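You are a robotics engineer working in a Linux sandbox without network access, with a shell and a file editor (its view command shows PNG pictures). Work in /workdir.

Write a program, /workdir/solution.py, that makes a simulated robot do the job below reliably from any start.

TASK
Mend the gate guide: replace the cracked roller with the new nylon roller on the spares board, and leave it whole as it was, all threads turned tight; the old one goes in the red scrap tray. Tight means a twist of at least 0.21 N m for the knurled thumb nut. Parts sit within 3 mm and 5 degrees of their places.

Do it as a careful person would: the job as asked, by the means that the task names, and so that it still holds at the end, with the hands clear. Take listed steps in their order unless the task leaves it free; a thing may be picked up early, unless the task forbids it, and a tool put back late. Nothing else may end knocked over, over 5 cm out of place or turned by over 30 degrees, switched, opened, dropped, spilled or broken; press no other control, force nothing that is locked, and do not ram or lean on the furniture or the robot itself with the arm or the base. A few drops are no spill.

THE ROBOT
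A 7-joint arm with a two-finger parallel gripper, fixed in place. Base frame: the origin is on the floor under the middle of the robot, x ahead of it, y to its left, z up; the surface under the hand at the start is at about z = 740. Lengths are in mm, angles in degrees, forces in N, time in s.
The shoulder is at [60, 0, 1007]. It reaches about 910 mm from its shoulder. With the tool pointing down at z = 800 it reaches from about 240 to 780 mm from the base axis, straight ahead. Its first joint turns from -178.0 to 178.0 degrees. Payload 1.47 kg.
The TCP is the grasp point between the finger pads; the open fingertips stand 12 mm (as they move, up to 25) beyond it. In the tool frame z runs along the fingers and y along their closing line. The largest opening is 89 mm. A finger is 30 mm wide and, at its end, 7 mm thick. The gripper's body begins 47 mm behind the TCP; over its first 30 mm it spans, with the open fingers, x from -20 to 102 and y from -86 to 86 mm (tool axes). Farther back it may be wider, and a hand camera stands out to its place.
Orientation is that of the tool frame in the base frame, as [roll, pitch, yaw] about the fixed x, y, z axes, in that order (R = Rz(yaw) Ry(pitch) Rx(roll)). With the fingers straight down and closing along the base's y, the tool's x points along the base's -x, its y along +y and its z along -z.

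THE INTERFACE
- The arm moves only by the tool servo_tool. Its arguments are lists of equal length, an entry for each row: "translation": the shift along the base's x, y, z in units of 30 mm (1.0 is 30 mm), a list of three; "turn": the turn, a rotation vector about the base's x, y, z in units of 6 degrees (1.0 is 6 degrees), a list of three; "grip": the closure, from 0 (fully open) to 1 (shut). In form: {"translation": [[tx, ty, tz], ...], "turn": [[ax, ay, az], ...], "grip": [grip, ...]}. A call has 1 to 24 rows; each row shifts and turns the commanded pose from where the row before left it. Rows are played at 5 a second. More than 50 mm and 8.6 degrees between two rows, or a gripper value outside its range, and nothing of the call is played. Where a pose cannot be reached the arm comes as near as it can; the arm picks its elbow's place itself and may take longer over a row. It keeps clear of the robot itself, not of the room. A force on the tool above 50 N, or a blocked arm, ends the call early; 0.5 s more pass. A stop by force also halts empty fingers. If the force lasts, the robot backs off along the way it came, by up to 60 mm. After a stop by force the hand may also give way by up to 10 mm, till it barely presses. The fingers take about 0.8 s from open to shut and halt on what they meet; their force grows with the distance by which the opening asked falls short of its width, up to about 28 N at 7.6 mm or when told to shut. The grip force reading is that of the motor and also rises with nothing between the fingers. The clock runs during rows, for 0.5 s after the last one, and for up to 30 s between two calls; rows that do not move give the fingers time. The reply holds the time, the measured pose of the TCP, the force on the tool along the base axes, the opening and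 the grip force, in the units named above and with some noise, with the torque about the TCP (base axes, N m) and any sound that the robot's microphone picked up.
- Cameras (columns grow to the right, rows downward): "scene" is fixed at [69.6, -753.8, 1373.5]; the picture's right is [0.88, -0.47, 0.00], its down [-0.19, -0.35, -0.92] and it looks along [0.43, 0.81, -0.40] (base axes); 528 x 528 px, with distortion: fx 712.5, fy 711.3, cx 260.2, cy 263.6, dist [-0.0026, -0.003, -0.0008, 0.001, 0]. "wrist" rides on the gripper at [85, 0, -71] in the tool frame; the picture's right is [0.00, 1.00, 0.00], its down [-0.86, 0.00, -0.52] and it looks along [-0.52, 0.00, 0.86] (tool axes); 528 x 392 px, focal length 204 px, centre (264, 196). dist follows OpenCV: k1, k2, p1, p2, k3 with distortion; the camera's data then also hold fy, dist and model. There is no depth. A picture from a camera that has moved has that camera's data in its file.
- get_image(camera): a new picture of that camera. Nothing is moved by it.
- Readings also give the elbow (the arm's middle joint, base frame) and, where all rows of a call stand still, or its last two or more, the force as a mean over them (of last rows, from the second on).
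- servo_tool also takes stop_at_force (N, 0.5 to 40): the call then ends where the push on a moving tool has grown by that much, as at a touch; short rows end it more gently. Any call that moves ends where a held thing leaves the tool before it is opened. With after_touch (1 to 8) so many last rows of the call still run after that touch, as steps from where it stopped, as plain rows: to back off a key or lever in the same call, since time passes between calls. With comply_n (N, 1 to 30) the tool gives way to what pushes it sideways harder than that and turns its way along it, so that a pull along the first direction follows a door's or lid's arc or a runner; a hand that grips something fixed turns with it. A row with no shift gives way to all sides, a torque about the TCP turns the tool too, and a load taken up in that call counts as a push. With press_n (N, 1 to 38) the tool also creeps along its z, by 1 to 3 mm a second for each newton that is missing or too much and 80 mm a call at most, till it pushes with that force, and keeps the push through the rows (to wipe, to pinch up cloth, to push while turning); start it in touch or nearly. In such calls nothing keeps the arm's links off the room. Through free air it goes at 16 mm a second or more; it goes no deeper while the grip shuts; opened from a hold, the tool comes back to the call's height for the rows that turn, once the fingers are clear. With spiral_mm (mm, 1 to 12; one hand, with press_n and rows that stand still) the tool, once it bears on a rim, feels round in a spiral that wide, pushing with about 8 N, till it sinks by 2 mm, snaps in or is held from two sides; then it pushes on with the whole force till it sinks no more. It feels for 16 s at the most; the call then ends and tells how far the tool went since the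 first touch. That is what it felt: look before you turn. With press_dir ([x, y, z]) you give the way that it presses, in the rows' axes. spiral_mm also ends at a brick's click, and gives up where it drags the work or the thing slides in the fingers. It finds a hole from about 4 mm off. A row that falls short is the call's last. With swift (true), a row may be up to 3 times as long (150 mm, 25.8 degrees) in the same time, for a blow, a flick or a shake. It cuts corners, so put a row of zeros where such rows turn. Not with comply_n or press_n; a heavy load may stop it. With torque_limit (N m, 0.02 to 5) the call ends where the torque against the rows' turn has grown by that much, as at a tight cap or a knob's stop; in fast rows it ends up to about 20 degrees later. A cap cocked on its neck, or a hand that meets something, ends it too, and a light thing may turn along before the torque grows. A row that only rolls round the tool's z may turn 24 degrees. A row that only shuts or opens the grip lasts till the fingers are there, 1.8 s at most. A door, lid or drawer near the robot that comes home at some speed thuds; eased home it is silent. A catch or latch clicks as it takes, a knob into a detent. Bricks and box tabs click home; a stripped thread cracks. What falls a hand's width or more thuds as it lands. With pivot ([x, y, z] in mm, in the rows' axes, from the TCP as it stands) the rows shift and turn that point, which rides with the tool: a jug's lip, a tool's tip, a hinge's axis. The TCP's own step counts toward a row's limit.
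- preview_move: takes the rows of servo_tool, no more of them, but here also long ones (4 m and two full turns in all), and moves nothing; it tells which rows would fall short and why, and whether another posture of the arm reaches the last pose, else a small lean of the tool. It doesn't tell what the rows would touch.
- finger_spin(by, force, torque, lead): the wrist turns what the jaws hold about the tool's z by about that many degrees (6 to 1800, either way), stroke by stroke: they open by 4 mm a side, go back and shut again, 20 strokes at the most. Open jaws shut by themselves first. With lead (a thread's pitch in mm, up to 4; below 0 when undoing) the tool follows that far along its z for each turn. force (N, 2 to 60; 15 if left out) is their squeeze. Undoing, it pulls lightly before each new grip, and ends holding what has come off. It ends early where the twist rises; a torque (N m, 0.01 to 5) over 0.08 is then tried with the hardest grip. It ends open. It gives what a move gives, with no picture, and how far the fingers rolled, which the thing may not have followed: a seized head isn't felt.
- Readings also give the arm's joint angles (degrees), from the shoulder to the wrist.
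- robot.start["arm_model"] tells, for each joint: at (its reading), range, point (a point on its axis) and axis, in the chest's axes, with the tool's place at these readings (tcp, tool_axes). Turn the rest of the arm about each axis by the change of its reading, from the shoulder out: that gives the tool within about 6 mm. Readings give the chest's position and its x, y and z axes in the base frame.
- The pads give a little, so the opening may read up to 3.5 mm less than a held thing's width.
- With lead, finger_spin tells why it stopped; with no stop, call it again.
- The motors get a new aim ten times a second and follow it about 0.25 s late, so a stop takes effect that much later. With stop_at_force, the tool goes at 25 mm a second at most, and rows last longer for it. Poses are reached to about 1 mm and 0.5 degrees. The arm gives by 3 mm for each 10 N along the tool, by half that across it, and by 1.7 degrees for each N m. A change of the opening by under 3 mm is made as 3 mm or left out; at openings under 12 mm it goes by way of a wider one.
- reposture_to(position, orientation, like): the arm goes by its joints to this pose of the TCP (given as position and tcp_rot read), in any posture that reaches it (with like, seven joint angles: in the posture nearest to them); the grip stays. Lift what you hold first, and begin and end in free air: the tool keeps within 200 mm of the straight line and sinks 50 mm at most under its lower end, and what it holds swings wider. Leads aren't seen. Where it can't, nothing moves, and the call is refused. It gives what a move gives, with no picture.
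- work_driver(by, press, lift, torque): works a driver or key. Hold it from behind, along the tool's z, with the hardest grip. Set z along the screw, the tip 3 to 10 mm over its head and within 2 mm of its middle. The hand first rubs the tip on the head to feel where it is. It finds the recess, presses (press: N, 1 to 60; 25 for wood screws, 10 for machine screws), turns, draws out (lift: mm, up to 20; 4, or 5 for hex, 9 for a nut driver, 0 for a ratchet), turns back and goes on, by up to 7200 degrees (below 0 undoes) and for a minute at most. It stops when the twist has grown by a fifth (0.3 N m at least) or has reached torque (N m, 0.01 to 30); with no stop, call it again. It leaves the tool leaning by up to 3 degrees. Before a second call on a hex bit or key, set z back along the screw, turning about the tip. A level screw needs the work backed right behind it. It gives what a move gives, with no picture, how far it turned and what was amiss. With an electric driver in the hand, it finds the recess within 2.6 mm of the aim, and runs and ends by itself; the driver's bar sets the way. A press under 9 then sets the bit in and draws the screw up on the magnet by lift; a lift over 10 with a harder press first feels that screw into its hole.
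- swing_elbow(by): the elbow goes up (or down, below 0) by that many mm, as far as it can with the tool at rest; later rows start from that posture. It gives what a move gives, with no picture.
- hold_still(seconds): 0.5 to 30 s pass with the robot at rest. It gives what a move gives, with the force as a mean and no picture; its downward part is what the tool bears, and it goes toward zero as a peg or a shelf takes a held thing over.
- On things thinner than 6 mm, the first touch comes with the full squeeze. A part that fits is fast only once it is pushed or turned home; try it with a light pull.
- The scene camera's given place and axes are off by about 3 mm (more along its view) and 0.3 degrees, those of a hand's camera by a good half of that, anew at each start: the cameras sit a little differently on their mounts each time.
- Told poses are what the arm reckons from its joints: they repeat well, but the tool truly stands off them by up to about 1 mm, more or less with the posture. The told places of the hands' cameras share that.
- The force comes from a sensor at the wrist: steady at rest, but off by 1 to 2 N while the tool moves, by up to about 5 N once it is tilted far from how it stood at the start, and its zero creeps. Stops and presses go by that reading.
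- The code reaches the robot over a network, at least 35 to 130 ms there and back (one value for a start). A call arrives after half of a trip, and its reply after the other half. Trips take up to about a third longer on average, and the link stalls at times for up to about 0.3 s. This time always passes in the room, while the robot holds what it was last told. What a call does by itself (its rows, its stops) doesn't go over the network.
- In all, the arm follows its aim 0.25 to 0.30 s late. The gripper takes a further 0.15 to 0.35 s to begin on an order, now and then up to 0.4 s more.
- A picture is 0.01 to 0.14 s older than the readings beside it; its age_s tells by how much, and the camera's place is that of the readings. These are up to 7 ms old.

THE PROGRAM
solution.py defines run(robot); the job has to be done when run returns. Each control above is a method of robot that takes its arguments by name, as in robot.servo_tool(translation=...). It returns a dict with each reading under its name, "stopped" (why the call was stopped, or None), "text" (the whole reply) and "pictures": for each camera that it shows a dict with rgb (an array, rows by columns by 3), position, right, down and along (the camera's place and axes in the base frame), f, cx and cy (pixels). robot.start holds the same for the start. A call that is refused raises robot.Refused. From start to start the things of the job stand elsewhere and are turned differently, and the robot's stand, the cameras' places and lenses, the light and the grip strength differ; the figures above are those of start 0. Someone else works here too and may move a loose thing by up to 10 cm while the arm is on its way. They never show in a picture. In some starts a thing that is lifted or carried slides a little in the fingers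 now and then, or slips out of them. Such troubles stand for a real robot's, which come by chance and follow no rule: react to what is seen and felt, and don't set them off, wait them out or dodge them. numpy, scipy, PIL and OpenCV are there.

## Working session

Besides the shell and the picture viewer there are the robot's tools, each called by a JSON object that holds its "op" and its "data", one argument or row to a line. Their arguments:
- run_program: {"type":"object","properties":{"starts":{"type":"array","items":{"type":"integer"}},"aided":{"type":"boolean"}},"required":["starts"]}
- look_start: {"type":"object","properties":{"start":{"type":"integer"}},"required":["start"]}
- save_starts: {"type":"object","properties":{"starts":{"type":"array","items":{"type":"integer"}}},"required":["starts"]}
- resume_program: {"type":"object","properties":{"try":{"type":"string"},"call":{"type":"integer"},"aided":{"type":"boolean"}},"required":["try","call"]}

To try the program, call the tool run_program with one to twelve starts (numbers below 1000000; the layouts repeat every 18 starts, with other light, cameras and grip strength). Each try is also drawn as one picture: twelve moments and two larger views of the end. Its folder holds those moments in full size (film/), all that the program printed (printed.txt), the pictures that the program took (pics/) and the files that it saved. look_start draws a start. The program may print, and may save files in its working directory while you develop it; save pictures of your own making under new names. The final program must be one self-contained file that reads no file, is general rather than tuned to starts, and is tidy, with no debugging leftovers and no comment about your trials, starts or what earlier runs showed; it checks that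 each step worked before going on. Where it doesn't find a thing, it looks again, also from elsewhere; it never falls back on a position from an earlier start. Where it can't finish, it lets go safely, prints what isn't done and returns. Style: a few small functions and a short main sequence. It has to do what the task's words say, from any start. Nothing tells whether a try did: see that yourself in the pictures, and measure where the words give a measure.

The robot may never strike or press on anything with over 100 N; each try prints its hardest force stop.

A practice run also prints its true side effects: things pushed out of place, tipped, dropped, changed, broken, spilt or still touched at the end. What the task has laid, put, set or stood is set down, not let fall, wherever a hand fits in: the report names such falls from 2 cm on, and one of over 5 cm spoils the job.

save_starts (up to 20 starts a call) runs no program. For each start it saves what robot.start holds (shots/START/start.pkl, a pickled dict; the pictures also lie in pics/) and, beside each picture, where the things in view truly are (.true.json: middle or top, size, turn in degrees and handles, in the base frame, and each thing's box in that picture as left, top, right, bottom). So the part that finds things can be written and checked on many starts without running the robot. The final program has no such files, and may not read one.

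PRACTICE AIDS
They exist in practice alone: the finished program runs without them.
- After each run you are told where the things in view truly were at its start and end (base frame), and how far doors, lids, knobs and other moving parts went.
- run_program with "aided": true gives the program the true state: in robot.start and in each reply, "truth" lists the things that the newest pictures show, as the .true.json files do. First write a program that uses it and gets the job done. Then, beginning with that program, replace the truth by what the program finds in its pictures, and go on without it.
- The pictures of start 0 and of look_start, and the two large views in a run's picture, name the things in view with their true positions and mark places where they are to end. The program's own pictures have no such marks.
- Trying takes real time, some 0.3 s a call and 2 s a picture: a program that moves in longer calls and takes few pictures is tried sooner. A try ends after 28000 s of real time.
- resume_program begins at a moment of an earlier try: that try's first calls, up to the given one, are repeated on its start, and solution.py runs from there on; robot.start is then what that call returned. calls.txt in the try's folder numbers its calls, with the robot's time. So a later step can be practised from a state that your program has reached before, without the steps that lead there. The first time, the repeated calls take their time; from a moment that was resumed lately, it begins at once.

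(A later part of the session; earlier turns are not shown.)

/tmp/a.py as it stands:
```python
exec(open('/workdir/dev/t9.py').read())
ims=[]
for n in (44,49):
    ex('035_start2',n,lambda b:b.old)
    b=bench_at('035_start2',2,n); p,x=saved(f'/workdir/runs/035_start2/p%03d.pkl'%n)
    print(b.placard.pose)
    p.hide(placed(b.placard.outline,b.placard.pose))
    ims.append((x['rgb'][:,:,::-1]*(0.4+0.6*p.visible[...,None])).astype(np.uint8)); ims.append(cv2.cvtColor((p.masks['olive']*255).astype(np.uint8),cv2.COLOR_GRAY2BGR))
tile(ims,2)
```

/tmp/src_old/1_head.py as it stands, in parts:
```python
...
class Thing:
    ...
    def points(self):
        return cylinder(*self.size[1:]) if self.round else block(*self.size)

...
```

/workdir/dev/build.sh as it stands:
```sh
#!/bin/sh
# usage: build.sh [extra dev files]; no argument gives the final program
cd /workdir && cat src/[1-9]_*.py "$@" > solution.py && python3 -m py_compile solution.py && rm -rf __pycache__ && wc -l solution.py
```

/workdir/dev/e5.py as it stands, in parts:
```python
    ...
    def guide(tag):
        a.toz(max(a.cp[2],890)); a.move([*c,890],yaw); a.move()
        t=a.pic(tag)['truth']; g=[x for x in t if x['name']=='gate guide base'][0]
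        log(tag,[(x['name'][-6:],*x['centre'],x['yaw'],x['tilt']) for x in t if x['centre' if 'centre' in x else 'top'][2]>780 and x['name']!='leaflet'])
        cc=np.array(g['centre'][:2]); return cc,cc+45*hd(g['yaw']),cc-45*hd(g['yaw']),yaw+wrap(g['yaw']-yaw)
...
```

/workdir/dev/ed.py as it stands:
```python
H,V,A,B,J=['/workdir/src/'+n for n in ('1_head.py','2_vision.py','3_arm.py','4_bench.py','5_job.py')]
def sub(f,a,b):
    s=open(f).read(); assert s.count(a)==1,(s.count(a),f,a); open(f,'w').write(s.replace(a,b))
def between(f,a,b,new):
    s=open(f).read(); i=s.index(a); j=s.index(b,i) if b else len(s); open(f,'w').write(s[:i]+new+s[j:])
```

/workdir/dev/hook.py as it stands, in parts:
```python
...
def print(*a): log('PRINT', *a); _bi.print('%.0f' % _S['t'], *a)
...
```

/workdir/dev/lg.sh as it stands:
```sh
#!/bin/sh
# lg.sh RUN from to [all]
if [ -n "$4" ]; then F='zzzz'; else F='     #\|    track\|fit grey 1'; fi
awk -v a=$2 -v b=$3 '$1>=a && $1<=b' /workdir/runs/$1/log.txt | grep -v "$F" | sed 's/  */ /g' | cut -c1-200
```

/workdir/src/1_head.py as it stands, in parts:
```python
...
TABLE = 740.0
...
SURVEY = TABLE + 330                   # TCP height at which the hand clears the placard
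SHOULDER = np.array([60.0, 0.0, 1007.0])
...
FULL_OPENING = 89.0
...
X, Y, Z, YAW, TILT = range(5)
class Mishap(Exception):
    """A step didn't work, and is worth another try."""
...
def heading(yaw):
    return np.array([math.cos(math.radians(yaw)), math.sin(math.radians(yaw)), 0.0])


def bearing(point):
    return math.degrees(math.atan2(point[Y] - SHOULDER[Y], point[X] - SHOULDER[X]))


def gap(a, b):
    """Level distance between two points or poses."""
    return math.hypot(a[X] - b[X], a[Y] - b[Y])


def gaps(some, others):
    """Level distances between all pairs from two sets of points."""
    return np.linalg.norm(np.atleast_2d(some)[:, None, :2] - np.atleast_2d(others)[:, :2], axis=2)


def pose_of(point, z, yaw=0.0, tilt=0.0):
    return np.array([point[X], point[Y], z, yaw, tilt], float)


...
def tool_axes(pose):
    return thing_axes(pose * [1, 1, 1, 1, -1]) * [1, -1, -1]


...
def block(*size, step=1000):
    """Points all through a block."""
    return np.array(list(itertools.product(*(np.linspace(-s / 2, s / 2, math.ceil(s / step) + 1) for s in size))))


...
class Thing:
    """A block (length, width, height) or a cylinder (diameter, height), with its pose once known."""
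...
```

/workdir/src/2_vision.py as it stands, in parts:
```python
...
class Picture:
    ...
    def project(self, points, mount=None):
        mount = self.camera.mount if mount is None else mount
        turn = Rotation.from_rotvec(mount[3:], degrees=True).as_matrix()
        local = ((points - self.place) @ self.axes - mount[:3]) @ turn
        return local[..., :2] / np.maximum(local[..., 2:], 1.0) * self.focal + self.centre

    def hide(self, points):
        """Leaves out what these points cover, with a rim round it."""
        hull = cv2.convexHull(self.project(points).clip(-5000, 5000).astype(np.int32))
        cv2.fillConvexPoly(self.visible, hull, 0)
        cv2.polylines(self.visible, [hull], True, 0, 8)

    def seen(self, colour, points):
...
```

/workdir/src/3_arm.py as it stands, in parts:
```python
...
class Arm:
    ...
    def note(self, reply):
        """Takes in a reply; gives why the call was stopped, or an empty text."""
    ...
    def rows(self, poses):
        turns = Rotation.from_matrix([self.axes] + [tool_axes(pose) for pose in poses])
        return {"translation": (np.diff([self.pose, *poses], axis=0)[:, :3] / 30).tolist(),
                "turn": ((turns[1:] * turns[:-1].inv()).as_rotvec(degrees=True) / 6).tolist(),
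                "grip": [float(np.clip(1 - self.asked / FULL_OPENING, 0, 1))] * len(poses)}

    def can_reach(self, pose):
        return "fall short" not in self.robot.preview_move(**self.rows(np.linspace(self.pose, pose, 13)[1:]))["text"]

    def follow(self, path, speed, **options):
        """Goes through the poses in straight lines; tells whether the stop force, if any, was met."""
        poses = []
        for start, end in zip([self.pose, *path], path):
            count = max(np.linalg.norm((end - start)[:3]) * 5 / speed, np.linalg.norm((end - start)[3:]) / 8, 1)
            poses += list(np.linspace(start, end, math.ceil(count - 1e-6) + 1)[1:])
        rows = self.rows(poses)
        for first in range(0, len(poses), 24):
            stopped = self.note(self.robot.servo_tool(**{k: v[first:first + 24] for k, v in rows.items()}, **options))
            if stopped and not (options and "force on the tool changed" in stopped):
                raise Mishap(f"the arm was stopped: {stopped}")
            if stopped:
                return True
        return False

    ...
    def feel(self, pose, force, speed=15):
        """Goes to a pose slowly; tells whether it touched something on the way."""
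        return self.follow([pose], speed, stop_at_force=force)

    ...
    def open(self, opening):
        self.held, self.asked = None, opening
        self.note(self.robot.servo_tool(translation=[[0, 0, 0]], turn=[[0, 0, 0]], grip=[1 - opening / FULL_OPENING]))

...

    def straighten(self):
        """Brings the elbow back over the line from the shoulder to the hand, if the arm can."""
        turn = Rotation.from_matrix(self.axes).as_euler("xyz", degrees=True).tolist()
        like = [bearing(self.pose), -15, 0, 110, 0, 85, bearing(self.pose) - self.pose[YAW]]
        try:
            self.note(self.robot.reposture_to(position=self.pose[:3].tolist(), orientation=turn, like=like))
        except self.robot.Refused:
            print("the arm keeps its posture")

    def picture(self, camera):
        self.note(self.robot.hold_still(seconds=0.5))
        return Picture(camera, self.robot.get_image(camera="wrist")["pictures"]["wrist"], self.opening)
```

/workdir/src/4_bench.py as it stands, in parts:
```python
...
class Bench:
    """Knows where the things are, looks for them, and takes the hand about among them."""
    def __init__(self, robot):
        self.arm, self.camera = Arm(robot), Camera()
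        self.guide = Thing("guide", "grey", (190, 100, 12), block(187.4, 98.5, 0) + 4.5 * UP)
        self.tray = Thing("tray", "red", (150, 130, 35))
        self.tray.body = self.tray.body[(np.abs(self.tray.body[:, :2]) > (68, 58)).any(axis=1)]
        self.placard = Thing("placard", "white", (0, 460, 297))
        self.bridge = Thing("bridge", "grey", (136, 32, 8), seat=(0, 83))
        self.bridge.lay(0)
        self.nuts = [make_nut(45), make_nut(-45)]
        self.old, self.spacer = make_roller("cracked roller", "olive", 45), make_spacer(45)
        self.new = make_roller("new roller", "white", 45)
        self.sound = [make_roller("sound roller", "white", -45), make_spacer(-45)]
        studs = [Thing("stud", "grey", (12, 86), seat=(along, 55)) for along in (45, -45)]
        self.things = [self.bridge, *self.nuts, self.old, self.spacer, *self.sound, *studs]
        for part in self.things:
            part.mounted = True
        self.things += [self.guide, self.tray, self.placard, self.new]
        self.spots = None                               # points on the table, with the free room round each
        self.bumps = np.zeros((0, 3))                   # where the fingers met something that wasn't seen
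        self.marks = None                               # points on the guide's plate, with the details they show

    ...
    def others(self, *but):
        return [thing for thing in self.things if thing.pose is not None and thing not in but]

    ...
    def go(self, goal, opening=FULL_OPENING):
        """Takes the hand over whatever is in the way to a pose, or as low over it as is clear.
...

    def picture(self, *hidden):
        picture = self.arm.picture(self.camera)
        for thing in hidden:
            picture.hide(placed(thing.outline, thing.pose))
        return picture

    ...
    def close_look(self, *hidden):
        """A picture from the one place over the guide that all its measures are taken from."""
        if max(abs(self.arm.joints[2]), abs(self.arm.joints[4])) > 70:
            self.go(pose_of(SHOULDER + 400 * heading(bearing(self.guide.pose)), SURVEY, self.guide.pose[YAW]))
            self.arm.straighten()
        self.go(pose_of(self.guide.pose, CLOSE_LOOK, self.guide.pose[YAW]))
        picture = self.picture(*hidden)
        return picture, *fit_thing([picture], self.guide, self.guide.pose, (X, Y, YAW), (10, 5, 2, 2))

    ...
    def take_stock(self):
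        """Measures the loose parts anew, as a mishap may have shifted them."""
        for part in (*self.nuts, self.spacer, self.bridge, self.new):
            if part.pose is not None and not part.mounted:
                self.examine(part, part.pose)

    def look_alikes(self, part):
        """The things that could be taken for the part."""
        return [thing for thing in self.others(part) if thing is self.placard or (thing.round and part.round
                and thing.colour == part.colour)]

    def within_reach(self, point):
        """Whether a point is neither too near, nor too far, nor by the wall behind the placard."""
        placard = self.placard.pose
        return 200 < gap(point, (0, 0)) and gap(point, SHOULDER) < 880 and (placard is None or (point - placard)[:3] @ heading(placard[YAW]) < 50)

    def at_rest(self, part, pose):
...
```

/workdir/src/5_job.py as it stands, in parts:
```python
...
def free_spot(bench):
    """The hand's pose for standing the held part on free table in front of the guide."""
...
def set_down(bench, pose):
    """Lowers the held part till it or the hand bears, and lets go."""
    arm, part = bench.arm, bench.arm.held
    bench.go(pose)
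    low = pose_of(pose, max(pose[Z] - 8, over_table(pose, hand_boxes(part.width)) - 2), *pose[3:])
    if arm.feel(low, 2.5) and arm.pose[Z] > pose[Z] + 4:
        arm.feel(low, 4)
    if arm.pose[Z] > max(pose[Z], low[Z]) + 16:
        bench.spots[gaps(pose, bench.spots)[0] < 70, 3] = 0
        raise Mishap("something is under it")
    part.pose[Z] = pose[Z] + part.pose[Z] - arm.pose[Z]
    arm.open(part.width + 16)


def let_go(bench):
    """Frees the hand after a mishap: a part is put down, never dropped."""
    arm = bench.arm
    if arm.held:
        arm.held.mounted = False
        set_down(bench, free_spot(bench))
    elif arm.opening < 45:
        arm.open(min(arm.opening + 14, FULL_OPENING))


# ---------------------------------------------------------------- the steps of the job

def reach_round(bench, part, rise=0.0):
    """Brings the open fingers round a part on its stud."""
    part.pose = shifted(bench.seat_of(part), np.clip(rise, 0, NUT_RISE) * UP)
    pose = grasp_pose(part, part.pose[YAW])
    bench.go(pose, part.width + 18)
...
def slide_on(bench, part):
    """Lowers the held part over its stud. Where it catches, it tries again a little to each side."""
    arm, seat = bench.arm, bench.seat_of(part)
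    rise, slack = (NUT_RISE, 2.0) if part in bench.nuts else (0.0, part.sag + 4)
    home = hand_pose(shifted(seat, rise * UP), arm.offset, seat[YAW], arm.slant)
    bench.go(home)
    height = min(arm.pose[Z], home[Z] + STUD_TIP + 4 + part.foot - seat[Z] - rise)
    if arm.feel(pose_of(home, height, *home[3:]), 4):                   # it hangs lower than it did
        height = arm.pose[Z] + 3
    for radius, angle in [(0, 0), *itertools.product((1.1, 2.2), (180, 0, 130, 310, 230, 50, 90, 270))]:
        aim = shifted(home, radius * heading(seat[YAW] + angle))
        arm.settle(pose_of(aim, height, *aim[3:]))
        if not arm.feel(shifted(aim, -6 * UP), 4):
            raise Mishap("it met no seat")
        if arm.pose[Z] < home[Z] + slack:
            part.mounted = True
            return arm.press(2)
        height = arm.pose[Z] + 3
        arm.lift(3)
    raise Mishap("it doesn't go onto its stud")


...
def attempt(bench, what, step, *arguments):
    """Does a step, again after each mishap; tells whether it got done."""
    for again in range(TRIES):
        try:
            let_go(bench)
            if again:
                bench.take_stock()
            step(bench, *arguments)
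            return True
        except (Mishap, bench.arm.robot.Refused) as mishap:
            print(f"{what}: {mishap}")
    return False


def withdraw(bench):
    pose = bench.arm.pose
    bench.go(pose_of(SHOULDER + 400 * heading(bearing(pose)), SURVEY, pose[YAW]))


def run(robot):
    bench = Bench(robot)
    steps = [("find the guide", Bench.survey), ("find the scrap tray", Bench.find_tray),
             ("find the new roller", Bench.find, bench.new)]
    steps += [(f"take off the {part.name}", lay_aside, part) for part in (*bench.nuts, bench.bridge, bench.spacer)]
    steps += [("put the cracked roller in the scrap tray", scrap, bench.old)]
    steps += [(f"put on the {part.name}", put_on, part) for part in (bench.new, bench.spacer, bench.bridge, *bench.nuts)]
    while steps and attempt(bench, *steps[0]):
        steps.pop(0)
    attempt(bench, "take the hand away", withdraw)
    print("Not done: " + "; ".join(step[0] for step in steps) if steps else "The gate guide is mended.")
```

View /tmp/o.png

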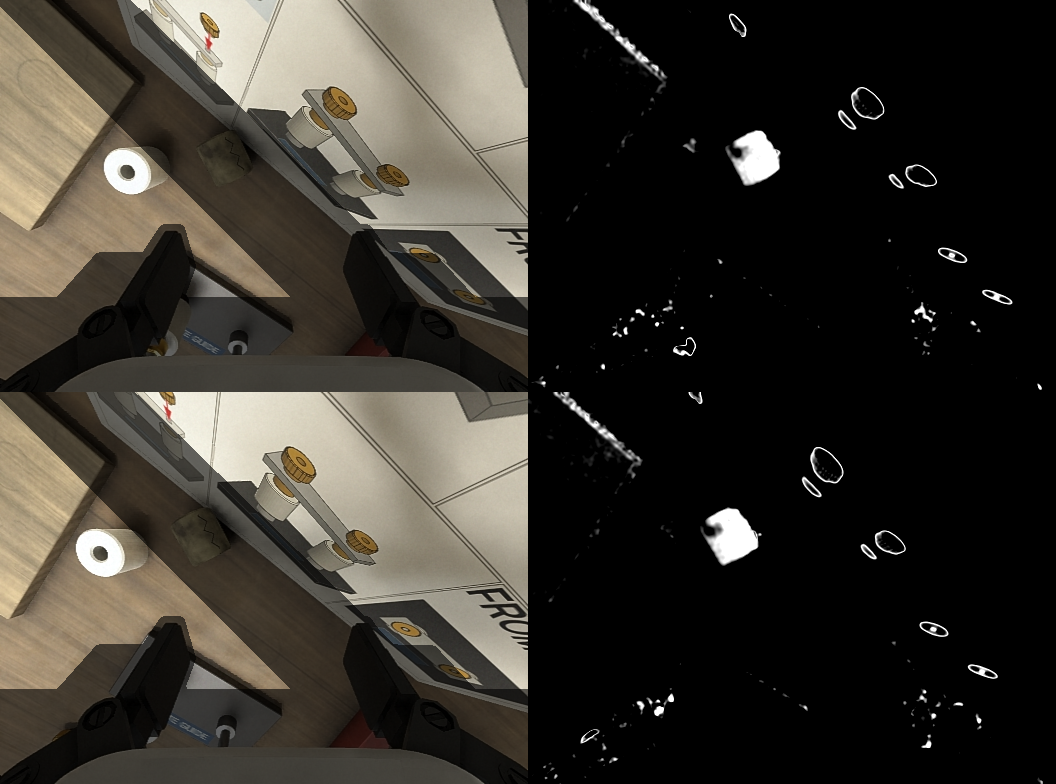

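```bash
cd /workdir && cp -r src /tmp/src_bak_$(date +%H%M) && cat > /tmp/e.py <<'E'
exec(open('/workdir/dev/ed.py').read())
sub(V,'''        hull = cv2.convexHull(self.project(points).clip(-5000, 5000).astype(np.int32))
        cv2.fillConvexPoly(self.visible, hull, 0)
        cv2.polylines(self.visible, [hull], True, 0, 8)
''','''        ahead = points[(points - self.place) @ self.axes[:, Z] > 15]
        if len(ahead):
            hull = cv2.convexHull(self.project(ahead).astype(np.int32))
            cv2.fillConvexPoly(self.visible, hull, 0)
            cv2.polylines(self.visible, [hull], True, 0, 8)
''')
sub(B,'''self.placard = Thing("placard", "white", (0, 460, 297))''','''self.placard = Thing("placard", "white", (0, 460, 297), block(0, 460, 297, step=10))''')
sub(B,'''        return [thing for thing in self.others(part) if thing is self.placard or (thing.round and part.round
                and thing.colour == part.colour)]
''','''        return [thing for thing in self.others(part) if (thing is self.placard and part is not self.old)
                or (thing.round and part.round and thing.colour == part.colour)]
''')
sub(B,'''        """Whether a point is neither too near, nor too far, nor by the wall behind the placard."""
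        placard = self.placard.pose
        return 200 < gap(point, (0, 0)) and gap(point, SHOULDER) < 880 and (placard is None or (point - placard)[:3] @ heading(placard[YAW]) < 50)
''','''        """Whether a point is neither too near, too far or too far round, nor by the wall behind the placard."""
        placard = self.placard.pose
        behind = placard is not None and (point - placard)[:3] @ heading(placard[YAW]) > 50
        aside = abs(bearing(point) - bearing(self.guide.pose)) > 80 or abs(bearing(point)) > 140
        return gap(point, (0, 0)) > 200 and gap(point, SHOULDER) < 880 and not aside and not behind
''')
sub(A,'''        turns = Rotation.from_matrix([self.axes] + [tool_axes(pose) for pose in poses])
        return {"translation": (np.diff([self.pose, *poses], axis=0)[:, :3] / 30).tolist(),
                "turn": ((turns[1:] * turns[:-1].inv()).as_rotvec(degrees=True) / 6).tolist(),
                "grip": [float(np.clip(1 - self.asked / FULL_OPENING, 0, 1))] * len(poses)}
''','''        """The rows that lead through the poses. The first also works off any roll, and is split if need be."""
        turns = Rotation.from_matrix([self.axes] + [tool_axes(pose) for pose in poses])
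        rows = np.hstack([np.diff([self.pose, *poses], axis=0)[:, :3] / 30,
                          (turns[1:] * turns[:-1].inv()).as_rotvec(degrees=True) / 6])
        split = int(np.linalg.norm(rows[0, 3:]) / 1.42) + 1
        rows = np.vstack([[rows[0] / split] * split, rows[1:]])
        return {"translation": rows[:, :3].tolist(), "turn": rows[:, 3:].tolist(),
                "grip": [float(np.clip(1 - self.asked / FULL_OPENING, 0, 1))] * len(rows)}
''')
sub(A,'''for first in range(0, len(poses), 24):''','''for first in range(0, len(rows["grip"]), 24):''')
between(A,'    def straighten(self):','    def picture(self, camera):','''    def straighten(self, pose):
        """Goes to a pose in free air with the elbow over the line from the shoulder to the hand, if the arm can."""
        turn = Rotation.from_matrix(tool_axes(pose)).as_euler("xyz", degrees=True).tolist()
        like = [bearing(pose), -15, 0, 110, 0, 85, bearing(pose) - pose[YAW]]
        try:
            self.note(self.robot.reposture_to(position=pose[:3].tolist(), orientation=turn, like=like))
        except self.robot.Refused:
            print("the arm keeps its posture")

''')
sub(A,'''    def can_reach(self, pose):''','''    def twisted(self):
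        return max(abs(self.joints[2]), abs(self.joints[4])) > 70

    def can_reach(self, pose):''')
sub(B,'''        if max(abs(self.arm.joints[2]), abs(self.arm.joints[4])) > 70:
            self.go(pose_of(SHOULDER + 400 * heading(bearing(self.guide.pose)), SURVEY, self.guide.pose[YAW]))
            self.arm.straighten()
''','''        if self.arm.twisted():
            self.withdraw()
''')
sub(B,'''    def picture(self, *hidden):''','''    def withdraw(self):
        """Takes the hand up and back from the work, and the arm out of any awkward posture."""
        work = self.arm.pose if self.guide.pose is None else self.guide.pose
        home = pose_of(SHOULDER + 400 * heading(bearing(work)), SURVEY, work[YAW])
        self.go(home)
        if self.arm.twisted() or gap(self.arm.pose, home) > 30:
            self.arm.straighten(home)

    def picture(self, *hidden):''')
between(J,'def withdraw(bench):','def run(robot):','')
sub(J,'"take the hand away", withdraw)','"take the hand away", Bench.withdraw)')
sub(J,'''            if again:
                bench.take_stock()
''','''            if again > 1:
                bench.withdraw()
            if again:
                bench.take_stock()
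''')
sub(J,'''    if arm.feel(low, 2.5) and arm.pose[Z] > pose[Z] + 4:
        arm.feel(low, 4)
    if arm.pose[Z] > max(pose[Z], low[Z]) + 16:
        bench.spots[gaps(pose, bench.spots)[0] < 70, 3] = 0
        raise Mishap("something is under it")
''','''    if gap(arm.pose, pose) < 15 and arm.feel(low, 2.5) and arm.pose[Z] > pose[Z] + 4:
        arm.feel(low, 4)
    if arm.pose[Z] > max(pose[Z], low[Z]) + max(2 * part.sag, 16):
        bench.spots[gaps(pose, bench.spots)[0] < 70, 3] = 0
        raise Mishap("it doesn't get down to the table there")
''')
sub(J,'''(0.0, part.sag + 4)''','''(0.0, max(2 * part.sag, 8))''')
between(J,'def let_go(bench):','# ---------------------------------------------------------------- the steps','''def let_go(bench):
    """Frees the hand after a mishap: a part is put down, never dropped."""
    arm = bench.arm
    if arm.held:
        arm.held.mounted = False
        try:
            place = free_spot(bench)
        except Mishap:                                  # then onto whatever is under it
            arm.feel(pose_of(arm.pose, TABLE, *arm.pose[3:]), 4)
            return arm.open(arm.held.width + 16)
        set_down(bench, place)
    elif arm.opening < 45:
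        arm.open(min(arm.opening + 14, FULL_OPENING))


''')
E
python3 /tmp/e.py && python3 /tmp/a.py; dev/lg.sh 035_start8 1600 2400 | grep -v "hyp\|patches\|preview\|fit" | cut -c1-150 | head -30
```

```text
035_start2 44 cracked roller [673.13 519.73 760.    67.91  90.  ] 0 False truth ([673.0, 520.0, 760.0], -23.0, 90) q true 0.7 false 0.3 3.2s
[767.63 436.68 872.     1.77  27.  ]
035_start2 49 cracked roller [673.13 519.58 760.    68.31  90.  ] 0 False truth ([673.0, 520.0, 760.0], -23.0, 90) q true 0.66 false 0.34 3.6s
[767.63 436.68 872.     1.77  27.  ]
1604.0 pic 172 overview call 656
1604.0 < find_tray = None cpu 1.4
1604.0 > find cracked roller[604.71 161.37 860.2 105.5 0. ]
1608.2 pic 173 examine call 659
1611.7 pic 174 examine call 662
1621.0 pic 175 examine call 665
1624.4 pic 176 examine call 668
1635.5 pic 177 overview call 671
1639.2 pic 178 examine call 674
1642.8 pic 179 examine call 677
1652.2 pic 180 examine call 680
1655.6 pic 181 examine call 683
1664.1 pic 182 examine call 686
1666.3 pic 183 examine call 689
1678.2 pic 184 examine call 692
1681.9 pic 185 examine call 695
1681.9 < find cracked roller[615.59 136.45 760. 0. 0. ] = None TRUTH [614.0, 139.0, 766.0] 57.0 157 cpu 43.7
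1681.9 > find cracked roller[615.59 136.45 760. 0. 0. ]
1694.4 pic 186 examine call 698
1698.0 pic 187 examine call 701
1704.6 pic 188 examine call 704
1708.0 pic 189 examine call 707
1717.7 pic 190 overview call 710
1721.7 pic 191 examine call 713
1725.3 pic 192 examine call 716
1725.3 < find cracked roller[615.8 135.11 760. 0. 0. ] = None TRUTH [614.0, 139.0, 766.0] 57.0 157 cpu 17.1
1725.3 < plan_grasp cracked roller[615.8 135.11 760. 0. 0. ] = ([615.8 135.11 781.89 75.54 0. ] 60 0.00) TRUTH [614.0, 139.0, 766.0] 57.0 157 cpu 0.1
1725.3 > pick_up cracked roller[615.8 135.11 760. 0. 0. ]
1733.8 pic 193 pick_up call 720
1737.6 < pick_up cracked roller[615.8 135.11 760. 0. 0. ] = None TRUTH [617.0, 137.0, 768.0] 61.0 155 cpu 0.4
```

```bash
cd /workdir && cat > /tmp/e.py <<'E'
exec(open('/workdir/dev/ed.py').read())
sub(J,'''    if gap(arm.pose, pose) < 15 and arm.feel(low, 2.5) and arm.pose[Z] > pose[Z] + 4:
        arm.feel(low, 4)
    if arm.pose[Z] > max(pose[Z], low[Z]) + max(2 * part.sag, 16):
''','''    over = gap(arm.pose, pose) < 15
    if over and arm.feel(low, 2.5) and arm.pose[Z] > pose[Z] + 4:
        arm.feel(low, 4)
    if not over or arm.pose[Z] > max(pose[Z], low[Z]) + max(2 * part.sag, 16):
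''')
sub(J,"it doesn't get down to the table there","it can't be set down there")
E
python3 /tmp/e.py && dev/build.sh dev/hook.py; cat dev/rep.py
```

```text
1268 solution.py
import sys,re
for run in sys.argv[1:]:
    T=open(run+'/log.txt').read().split('\n'); out=[]; ins=None; likes=[]
    for l in T:
        if ' finger ' in l:
            m=re.search(r'j \[.*?\] (\S*) ?(.*)',l); w=m.group(2)
            out.append('%s%s'%(m.group(1).split('.')[0],'' if not w else 'H' if 'still held' in w else 'T' if 'rose to the torque' in w else '<'+w[:60]+'>'))
        elif '< rise_of' in l: out.append('(%s)'%re.search(r'= (\S+)',l).group(1)[:4])
        elif '> slide_on' in l: ins=0
        elif ins is not None and 'servo' in l and re.search(r'servo_ \d+ 4 ',l) and 'stopped' in l: ins+=1
        elif '< slide_on' in l: out.append('%s:%d'%(l.split()[3][:3],ins)); ins=None
        elif 'PRINT' in l: out.append('!%s %s!'%(l.split()[0],l.split('PRINT')[1][:75]))
        elif ' like ' in l: likes.append(float(l.split()[-1]))
        elif '< find ' in l and 'TRUTH [' in l:
            p=[float(v) for v in re.search(r'\[(.*?)\]',l).group(1).split()]; t=eval(re.search(r'TRUTH (\[.*?\])',l).group(1))
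            d=((p[0]-t[0])**2+(p[1]-t[1])**2)**.5; tt=int(l.split(' cpu')[0].split()[-1])
            if d>3.2 or p[4] or tt>3: out.append('FIND%s%s/%s'%(l.split()[0],[round(v) for v in p],t+[tt]))
        elif 'repost' in l: out.append('REPOST')
    print(run.split('/')[-1],'like>=%.2f'%min(likes or [0]),' '.join(out))
```

{"op": "run_program", "data": {
  "starts": [143,146,147,152,157,158,159,161,144,149,154,156],
  "aided": true
}}

```text
start 143: the program ran to its end; ended at 1296 s after 366 calls; force stops 0; side effects: none; picture: runs/036_start143/film.png
truly, at the start (base frame, mm): gate guide base middle [470.0, 307.0, 789.0], turned -65.0 degrees; nylon roller middle [451.0, 348.0, 786.0], turned -65.0 degrees; roller spacer middle [451.0, 348.0, 812.0], turned -65.0 degrees; nylon roller middle [572.0, 467.0, 760.0], turned -1.0 degrees; roller spacer middle [488.0, 267.0, 812.0], turned -65.0 degrees; guide bridge middle [470.0, 307.0, 823.0], turned -65.0 degrees; knurled thumb nut middle [451.0, 348.0, 835.0], turned -65.0 degrees; knurled thumb nut middle [488.0, 267.0, 835.0], turned -65.0 degrees; cracked roller middle [488.0, 267.0, 786.0], turned -65.0 degrees; guide scrap top [562.0, 81.0, 744.0], turned -62.0 degrees
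truly, at the end (base frame, mm): gate guide base middle [467.0, 305.0, 789.0], turned -65.0 degrees; nylon roller middle [448.0, 346.0, 786.0], turned -65.0 degrees; roller spacer middle [448.0, 346.0, 812.0], turned -65.0 degrees; nylon roller middle [485.0, 264.0, 786.0], turned 167.0 degrees; roller spacer middle [485.0, 265.0, 812.0], turned -65.0 degrees; guide bridge middle [466.0, 305.0, 823.0], turned -65.0 degrees; knurled thumb nut middle [447.0, 346.0, 835.0], turned 96.0 degrees; knurled thumb nut middle [486.0, 265.0, 835.0], turned -47.0 degrees; cracked roller middle [562.0, 81.0, 764.0], turned -65.0 degrees; guide scrap top [562.0, 81.0, 744.0], turned -62.0 degrees; red scrap tray middle [562.0, 81.0, 757.0], turned -62.0 degrees
1296 The gate guide is mended.

start 146: the program ran to its end; ended at 1242 s after 374 calls; force stops 0; side effects: none; picture: runs/036_start146/film.png
truly, at the start (base frame, mm): gate guide base middle [506.0, 410.0, 789.0], turned -87.0 degrees; nylon roller middle [503.0, 455.0, 786.0], turned -87.0 degrees; roller spacer middle [503.0, 455.0, 812.0], turned -87.0 degrees; nylon roller middle [611.0, 574.0, 760.0], turned -171.0 degrees; roller spacer middle [508.0, 365.0, 812.0], turned -87.0 degrees; guide bridge middle [506.0, 410.0, 823.0], turned -87.0 degrees; knurled thumb nut middle [503.0, 455.0, 835.0], turned -87.0 degrees; knurled thumb nut middle [508.0, 365.0, 835.0], turned -87.0 degrees; cracked roller middle [508.0, 365.0, 786.0], turned -87.0 degrees; guide scrap top [592.0, 160.0, 744.0], turned -78.0 degrees
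truly, at the end (base frame, mm): gate guide base middle [504.0, 410.0, 789.0], turned -87.0 degrees; nylon roller middle [501.0, 455.0, 786.0], turned -87.0 degrees; roller spacer middle [501.0, 455.0, 812.0], turned -87.0 degrees; nylon roller middle [506.0, 365.0, 786.0], turned 170.0 degrees; roller spacer middle [506.0, 365.0, 812.0], turned -78.0 degrees; guide bridge middle [503.0, 410.0, 823.0], turned -87.0 degrees; knurled thumb nut middle [501.0, 455.0, 835.0], turned -30.0 degrees; knurled thumb nut middle [506.0, 365.0, 835.0], turned 151.0 degrees; cracked roller middle [592.0, 161.0, 764.0], turned -86.0 degrees; guide scrap top [592.0, 160.0, 744.0], turned -78.0 degrees; red scrap tray middle [592.0, 160.0, 757.0], turned -78.0 degrees
1242 The gate guide is mended.

start 147: the program ran to its end; ended at 1389 s after 442 calls; force stops 0; side effects: none; picture: runs/036_start147/film.png
truly, at the start (base frame, mm): gate guide base middle [548.0, 259.0, 789.0], turned -109.0 degrees; nylon roller middle [562.0, 302.0, 786.0], turned -109.0 degrees; roller spacer middle [562.0, 302.0, 812.0], turned -109.0 degrees; nylon roller middle [540.0, 460.0, 775.0], turned 0.0 degrees; roller spacer middle [533.0, 217.0, 812.0], turned -109.0 degrees; guide bridge middle [548.0, 259.0, 823.0], turned -109.0 degrees; knurled thumb nut middle [562.0, 302.0, 835.0], turned -109.0 degrees; knurled thumb nut middle [533.0, 217.0, 835.0], turned -109.0 degrees; cracked roller middle [533.0, 217.0, 786.0], turned -109.0 degrees; guide scrap top [623.0, -27.0, 744.0], turned -63.0 degrees; red scrap tray middle [623.0, -27.0, 757.0], turned -63.0 degrees
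truly, at the end (base frame, mm): gate guide base middle [545.0, 259.0, 789.0], turned -109.0 degrees; nylon roller middle [560.0, 302.0, 786.0], turned -109.0 degrees; roller spacer middle [560.0, 302.0, 812.0], turned -109.0 degrees; nylon roller middle [530.0, 217.0, 786.0], turned -1.0 degrees; roller spacer middle [530.0, 217.0, 812.0], turned -110.0 degrees; guide bridge middle [545.0, 260.0, 823.0], turned -109.0 degrees; knurled thumb nut middle [560.0, 302.0, 835.0], turned 172.0 degrees; knurled thumb nut middle [530.0, 217.0, 835.0], turned 172.0 degrees; cracked roller middle [623.0, -25.0, 764.0], turned -108.0 degrees; guide scrap top [623.0, -27.0, 744.0], turned -63.0 degrees; red scrap tray middle [623.0, -27.0, 757.0], turned -63.0 degrees
1036 put on the thumb nut: the fingers don't hold it
1389 The gate guide is mended.

start 152: the program ran to its end; ended at 1302 s after 391 calls; force stops 0; side effects: none; picture: runs/036_start152/film.png
truly, at the start (base frame, mm): gate guide base middle [578.0, 247.0, 789.0], turned -74.0 degrees; nylon roller middle [565.0, 290.0, 786.0], turned -74.0 degrees; roller spacer middle [565.0, 290.0, 812.0], turned -74.0 degrees; nylon roller middle [602.0, 484.0, 775.0], turned 148.0 degrees; roller spacer middle [590.0, 203.0, 812.0], turned -74.0 degrees; guide bridge middle [578.0, 247.0, 823.0], turned -74.0 degrees; knurled thumb nut middle [565.0, 290.0, 835.0], turned -74.0 degrees; knurled thumb nut middle [590.0, 203.0, 835.0], turned -74.0 degrees; cracked roller middle [590.0, 203.0, 786.0], turned -74.0 degrees; guide scrap top [661.0, 28.0, 744.0], turned -91.0 degrees; red scrap tray middle [661.0, 28.0, 757.0], turned -91.0 degrees
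truly, at the end (base frame, mm): gate guide base middle [573.0, 245.0, 789.0], turned -74.0 degrees; nylon roller middle [561.0, 288.0, 786.0], turned -74.0 degrees; roller spacer middle [561.0, 288.0, 812.0], turned -74.0 degrees; nylon roller middle [585.0, 201.0, 786.0], turned 107.0 degrees; roller spacer middle [586.0, 201.0, 812.0], turned -74.0 degrees; guide bridge middle [573.0, 245.0, 823.0], turned -74.0 degrees; knurled thumb nut middle [561.0, 288.0, 835.0], turned 95.0 degrees; knurled thumb nut middle [586.0, 201.0, 835.0], turned 105.0 degrees; cracked roller middle [661.0, 30.0, 764.0], turned -73.0 degrees; guide scrap top [661.0, 28.0, 744.0], turned -91.0 degrees; red scrap tray middle [661.0, 28.0, 757.0], turned -91.0 degrees
1302 The gate guide is mended.

start 157: the program ran to its end; ended at 1255 s after 364 calls; force stops 0; side effects: none; picture: runs/036_start157/film.png
truly, at the start (base frame, mm): gate guide base middle [542.0, 311.0, 789.0], turned -121.0 degrees; nylon roller middle [565.0, 350.0, 786.0], turned -121.0 degrees; roller spacer middle [565.0, 350.0, 812.0], turned -121.0 degrees; nylon roller middle [613.0, 530.0, 775.0], turned 27.0 degrees; roller spacer middle [519.0, 272.0, 812.0], turned -121.0 degrees; guide bridge middle [542.0, 311.0, 823.0], turned -121.0 degrees; knurled thumb nut middle [565.0, 350.0, 835.0], turned -121.0 degrees; knurled thumb nut middle [519.0, 272.0, 835.0], turned -121.0 degrees; cracked roller middle [519.0, 272.0, 786.0], turned -121.0 degrees; guide scrap top [595.0, 23.0, 744.0], turned -77.0 degrees; red scrap tray middle [595.0, 23.0, 757.0], turned -77.0 degrees
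truly, at the end (base frame, mm): gate guide base middle [542.0, 311.0, 789.0], turned -121.0 degrees; nylon roller middle [565.0, 349.0, 786.0], turned -121.0 degrees; roller spacer middle [565.0, 349.0, 812.0], turned -121.0 degrees; nylon roller middle [520.0, 272.0, 786.0], turned 34.0 degrees; roller spacer middle [520.0, 271.0, 812.0], turned -120.0 degrees; guide bridge middle [543.0, 311.0, 823.0], turned -120.0 degrees; knurled thumb nut middle [565.0, 349.0, 835.0], turned 165.0 degrees; knurled thumb nut middle [519.0, 272.0, 835.0], turned 0.0 degrees; cracked roller middle [596.0, 23.0, 764.0], turned -120.0 degrees; guide scrap top [595.0, 23.0, 744.0], turned -77.0 degrees; red scrap tray middle [595.0, 23.0, 757.0], turned -77.0 degrees
1255 The gate guide is mended.

start 158: the program ran to its end; ended at 1425 s after 468 calls; force stops 0; side effects: none; picture: runs/036_start158/film.png
truly, at the start (base frame, mm): gate guide base middle [539.0, -394.0, 789.0], turned -154.0 degrees; nylon roller middle [580.0, -374.0, 786.0], turned -154.0 degrees; roller spacer middle [580.0, -374.0, 812.0], turned -154.0 degrees; nylon roller middle [655.0, -218.0, 775.0], turned 158.0 degrees; roller spacer middle [499.0, -413.0, 812.0], turned -154.0 degrees; guide bridge middle [539.0, -394.0, 823.0], turned -154.0 degrees; knurled thumb nut middle [580.0, -374.0, 835.0], turned -154.0 degrees; knurled thumb nut middle [499.0, -413.0, 835.0], turned -154.0 degrees; cracked roller middle [499.0, -413.0, 786.0], turned -154.0 degrees; guide scrap top [407.0, -578.0, 744.0], turned -145.0 degrees
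truly, at the end (base frame, mm): gate guide base middle [540.0, -394.0, 789.0], turned -154.0 degrees; nylon roller middle [580.0, -375.0, 786.0], turned -154.0 degrees; roller spacer middle [580.0, -375.0, 812.0], turned -154.0 degrees; nylon roller middle [499.0, -414.0, 786.0], turned 157.0 degrees; roller spacer middle [499.0, -414.0, 812.0], turned 163.0 degrees; guide bridge middle [539.0, -395.0, 823.0], turned -154.0 degrees; knurled thumb nut middle [580.0, -375.0, 835.0], turned -94.0 degrees; knurled thumb nut middle [499.0, -414.0, 835.0], turned 44.0 degrees; cracked roller middle [410.0, -579.0, 764.0], turned -154.0 degrees; guide scrap top [407.0, -578.0, 744.0], turned -145.0 degrees
624 take off the spacer: the fingers don't hold it
698 take off the spacer: it has moved
1425 The gate guide is mended.

start 159: the program ran to its end; ended at 1263 s after 371 calls; force stops 0; side effects: none; picture: runs/036_start159/film.png
truly, at the start (base frame, mm): gate guide base middle [658.0, 283.0, 789.0], turned -97.0 degrees; nylon roller middle [664.0, 327.0, 786.0], turned -97.0 degrees; roller spacer middle [664.0, 327.0, 812.0], turned -97.0 degrees; nylon roller middle [726.0, 565.0, 775.0], turned -35.0 degrees; roller spacer middle [652.0, 238.0, 812.0], turned -97.0 degrees; guide bridge middle [658.0, 283.0, 823.0], turned -97.0 degrees; knurled thumb nut middle [664.0, 327.0, 835.0], turned -97.0 degrees; knurled thumb nut middle [652.0, 238.0, 835.0], turned -97.0 degrees; cracked roller middle [652.0, 238.0, 786.0], turned -97.0 degrees; guide scrap top [664.0, -30.0, 744.0], turned -77.0 degrees; spares board middle [690.0, 520.0, 747.0], turned -90.0 degrees
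truly, at the end (base frame, mm): gate guide base middle [658.0, 282.0, 789.0], turned -97.0 degrees; nylon roller middle [664.0, 327.0, 786.0], turned -97.0 degrees; roller spacer middle [664.0, 327.0, 812.0], turned -97.0 degrees; nylon roller middle [653.0, 237.0, 786.0], turned -62.0 degrees; roller spacer middle [653.0, 237.0, 812.0], turned -98.0 degrees; guide bridge middle [658.0, 281.0, 823.0], turned -98.0 degrees; knurled thumb nut middle [664.0, 327.0, 835.0], turned -58.0 degrees; knurled thumb nut middle [652.0, 237.0, 835.0], turned -82.0 degrees; cracked roller middle [666.0, -29.0, 764.0], turned -98.0 degrees; guide scrap top [664.0, -30.0, 744.0], turned -77.0 degrees
1263 The gate guide is mended.

start 161: the program ran to its end; ended at 1369 s after 396 calls; force stops 0; side effects: none; picture: runs/036_start161/film.png
truly, at the start (base frame, mm): gate guide base middle [470.0, 307.0, 789.0], turned -65.0 degrees; nylon roller middle [451.0, 348.0, 786.0], turned -65.0 degrees; roller spacer middle [451.0, 348.0, 812.0], turned -65.0 degrees; nylon roller middle [572.0, 467.0, 760.0], turned -1.0 degrees; roller spacer middle [488.0, 267.0, 812.0], turned -65.0 degrees; guide bridge middle [470.0, 307.0, 823.0], turned -65.0 degrees; knurled thumb nut middle [451.0, 348.0, 835.0], turned -65.0 degrees; knurled thumb nut middle [488.0, 267.0, 835.0], turned -65.0 degrees; cracked roller middle [488.0, 267.0, 786.0], turned -65.0 degrees; guide scrap top [562.0, 81.0, 744.0], turned -62.0 degrees; red scrap tray middle [562.0, 81.0, 757.0], turned -62.0 degrees; leaflet middle [800.0, 360.0, 873.0], turned -90.0 degrees
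truly, at the end (base frame, mm): gate guide base middle [467.0, 307.0, 789.0], turned -65.0 degrees; nylon roller middle [448.0, 348.0, 786.0], turned -65.0 degrees; roller spacer middle [448.0, 348.0, 812.0], turned -65.0 degrees; nylon roller middle [486.0, 266.0, 786.0], turned 167.0 degrees; roller spacer middle [486.0, 266.0, 812.0], turned -65.0 degrees; guide bridge middle [466.0, 307.0, 823.0], turned -65.0 degrees; knurled thumb nut middle [448.0, 348.0, 835.0], turned 94.0 degrees; knurled thumb nut middle [486.0, 266.0, 835.0], turned -47.0 degrees; cracked roller middle [563.0, 82.0, 764.0], turned -64.0 degrees; guide scrap top [562.0, 81.0, 744.0], turned -62.0 degrees; red scrap tray middle [562.0, 81.0, 757.0], turned -62.0 degrees
1369 The gate guide is mended.

start 144: the program ran to its end; ended at 1409 s after 448 calls; force stops 0; side effects: none; picture: runs/036_start144/film.png
truly, at the start (base frame, mm): gate guide base middle [610.0, 250.0, 789.0], turned -60.0 degrees; nylon roller middle [587.0, 289.0, 786.0], turned -60.0 degrees; roller spacer middle [587.0, 289.0, 812.0], turned -60.0 degrees; nylon roller middle [633.0, 547.0, 775.0], turned -29.0 degrees; roller spacer middle [632.0, 211.0, 812.0], turned -60.0 degrees; guide bridge middle [610.0, 250.0, 823.0], turned -60.0 degrees; knurled thumb nut middle [587.0, 289.0, 835.0], turned -60.0 degrees; knurled thumb nut middle [632.0, 211.0, 835.0], turned -60.0 degrees; cracked roller middle [632.0, 211.0, 786.0], turned -60.0 degrees; guide scrap top [664.0, 22.0, 744.0], turned -82.0 degrees
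truly, at the end (base frame, mm): gate guide base middle [611.0, 249.0, 789.0], turned -60.0 degrees; nylon roller middle [588.0, 288.0, 786.0], turned -60.0 degrees; roller spacer middle [588.0, 288.0, 812.0], turned -60.0 degrees; nylon roller middle [634.0, 210.0, 786.0], turned -73.0 degrees; roller spacer middle [634.0, 210.0, 812.0], turned -60.0 degrees; guide bridge middle [611.0, 249.0, 823.0], turned -60.0 degrees; knurled thumb nut middle [588.0, 288.0, 835.0], turned 99.0 degrees; knurled thumb nut middle [634.0, 210.0, 835.0], turned 170.0 degrees; cracked roller middle [666.0, 23.0, 764.0], turned -60.0 degrees; guide scrap top [664.0, 22.0, 744.0], turned -82.0 degrees; red scrap tray middle [664.0, 22.0, 757.0], turned -82.0 degrees
1409 The gate guide is mended.

start 149: the program ran to its end; ended at 1493 s after 601 calls; force stops 0; side effects: none; picture: runs/036_start149/film.png
truly, at the start (base frame, mm): gate guide base middle [190.0, -486.0, 789.0], turned -116.0 degrees; nylon roller middle [210.0, -446.0, 786.0], turned -116.0 degrees; roller spacer middle [210.0, -446.0, 812.0], turned -116.0 degrees; nylon roller middle [330.0, -583.0, 760.0], turned -148.0 degrees; roller spacer middle [170.0, -526.0, 812.0], turned -116.0 degrees; guide bridge middle [190.0, -486.0, 823.0], turned -116.0 degrees; knurled thumb nut middle [210.0, -446.0, 835.0], turned -116.0 degrees; knurled thumb nut middle [170.0, -526.0, 835.0], turned -116.0 degrees; cracked roller middle [170.0, -526.0, 786.0], turned -116.0 degrees; guide scrap top [-14.0, -527.0, 744.0], turned 171.0 degrees; red scrap tray middle [-14.0, -527.0, 757.0], turned 171.0 degrees
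truly, at the end (base frame, mm): gate guide base middle [192.0, -483.0, 789.0], turned -115.0 degrees; nylon roller middle [211.0, -442.0, 786.0], turned -115.0 degrees; roller spacer middle [211.0, -442.0, 812.0], turned -115.0 degrees; nylon roller middle [173.0, -523.0, 786.0], turned -148.0 degrees; roller spacer middle [173.0, -523.0, 812.0], turned -100.0 degrees; guide bridge middle [193.0, -483.0, 823.0], turned -115.0 degrees; knurled thumb nut middle [211.0, -442.0, 835.0], turned 153.0 degrees; knurled thumb nut middle [173.0, -524.0, 835.0], turned 144.0 degrees; cracked roller middle [-13.0, -530.0, 764.0], turned -115.0 degrees; guide scrap top [-14.0, -527.0, 744.0], turned 171.0 degrees; red scrap tray middle [-14.0, -527.0, 757.0], turned 171.0 degrees; leaflet middle [248.0, -750.0, 873.0], turned -180.0 degrees
1113 put on the thumb nut: it doesn't go onto its stud
1229 put on the thumb nut: it doesn't go onto its stud
1493 The gate guide is mended.

start 154: the program ran to its end; ended at 1248 s after 350 calls; force stops 0; side effects: none; picture: runs/036_start154/film.png
truly, at the start (base frame, mm): gate guide base middle [552.0, 301.0, 789.0], turned -96.0 degrees; nylon roller middle [556.0, 346.0, 786.0], turned -96.0 degrees; roller spacer middle [556.0, 346.0, 812.0], turned -96.0 degrees; nylon roller middle [576.0, 495.0, 760.0], turned -126.0 degrees; roller spacer middle [547.0, 256.0, 812.0], turned -96.0 degrees; guide bridge middle [552.0, 301.0, 823.0], turned -96.0 degrees; knurled thumb nut middle [556.0, 346.0, 835.0], turned -96.0 degrees; knurled thumb nut middle [547.0, 256.0, 835.0], turned -96.0 degrees; cracked roller middle [547.0, 256.0, 786.0], turned -96.0 degrees; guide scrap top [588.0, 83.0,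 744.0], turned -110.0 degrees; red scrap tray middle [588.0, 83.0, 757.0], turned -110.0 degrees
truly, at the end (base frame, mm): gate guide base middle [552.0, 300.0, 789.0], turned -96.0 degrees; nylon roller middle [556.0, 345.0, 786.0], turned -96.0 degrees; roller spacer middle [556.0, 345.0, 812.0], turned -96.0 degrees; nylon roller middle [547.0, 256.0, 786.0], turned -112.0 degrees; roller spacer middle [547.0, 255.0, 812.0], turned -95.0 degrees; guide bridge middle [552.0, 301.0, 823.0], turned -95.0 degrees; knurled thumb nut middle [556.0, 345.0, 835.0], turned -41.0 degrees; knurled thumb nut middle [547.0, 256.0, 835.0], turned -87.0 degrees; cracked roller middle [589.0, 83.0, 764.0], turned -96.0 degrees; guide scrap top [588.0, 83.0, 744.0], turned -110.0 degrees; red scrap tray middle [588.0, 83.0, 757.0], turned -110.0 degrees
1248 The gate guide is mended.

start 156: the program ran to its end; ended at 1334 s after 417 calls; force stops 0; side effects: none; picture: runs/036_start156/film.png
truly, at the start (base frame, mm): gate guide base middle [251.0, -466.0, 789.0], turned -175.0 degrees; nylon roller middle [296.0, -462.0, 786.0], turned -175.0 degrees; roller spacer middle [296.0, -462.0, 812.0], turned -175.0 degrees; nylon roller middle [254.0, -590.0, 760.0], turned 144.0 degrees; roller spacer middle [206.0, -469.0, 812.0], turned -175.0 degrees; guide bridge middle [251.0, -466.0, 823.0], turned -175.0 degrees; knurled thumb nut middle [296.0, -462.0, 835.0], turned -175.0 degrees; knurled thumb nut middle [206.0, -469.0, 835.0], turned -175.0 degrees; cracked roller middle [206.0, -469.0, 786.0], turned -175.0 degrees; guide scrap top [-8.0, -557.0, 744.0], turned -172.0 degrees; spares board middle [508.0, -534.0, 747.0],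 turned -178.0 degrees
truly, at the end (base frame, mm): gate guide base middle [249.0, -464.0, 789.0], turned -175.0 degrees; nylon roller middle [294.0, -460.0, 786.0], turned -175.0 degrees; roller spacer middle [294.0, -460.0, 812.0], turned -175.0 degrees; nylon roller middle [204.0, -468.0, 786.0], turned 142.0 degrees; roller spacer middle [205.0, -468.0, 812.0], turned -175.0 degrees; guide bridge middle [250.0, -464.0, 823.0], turned -175.0 degrees; knurled thumb nut middle [294.0, -460.0, 835.0], turned 125.0 degrees; knurled thumb nut middle [205.0, -468.0, 835.0], turned 143.0 degrees; cracked roller middle [-8.0, -557.0, 764.0], turned -175.0 degrees; guide scrap top [-8.0, -557.0, 744.0], turned -172.0 degrees; red scrap tray middle [-8.0, -557.0, 757.0], turned -172.0 degrees; leaflet middle [260.0, -750.0, 873.0], turned 180.0 degrees
666 put on the new roller: it has moved
1334 The gate guide is mended.
```

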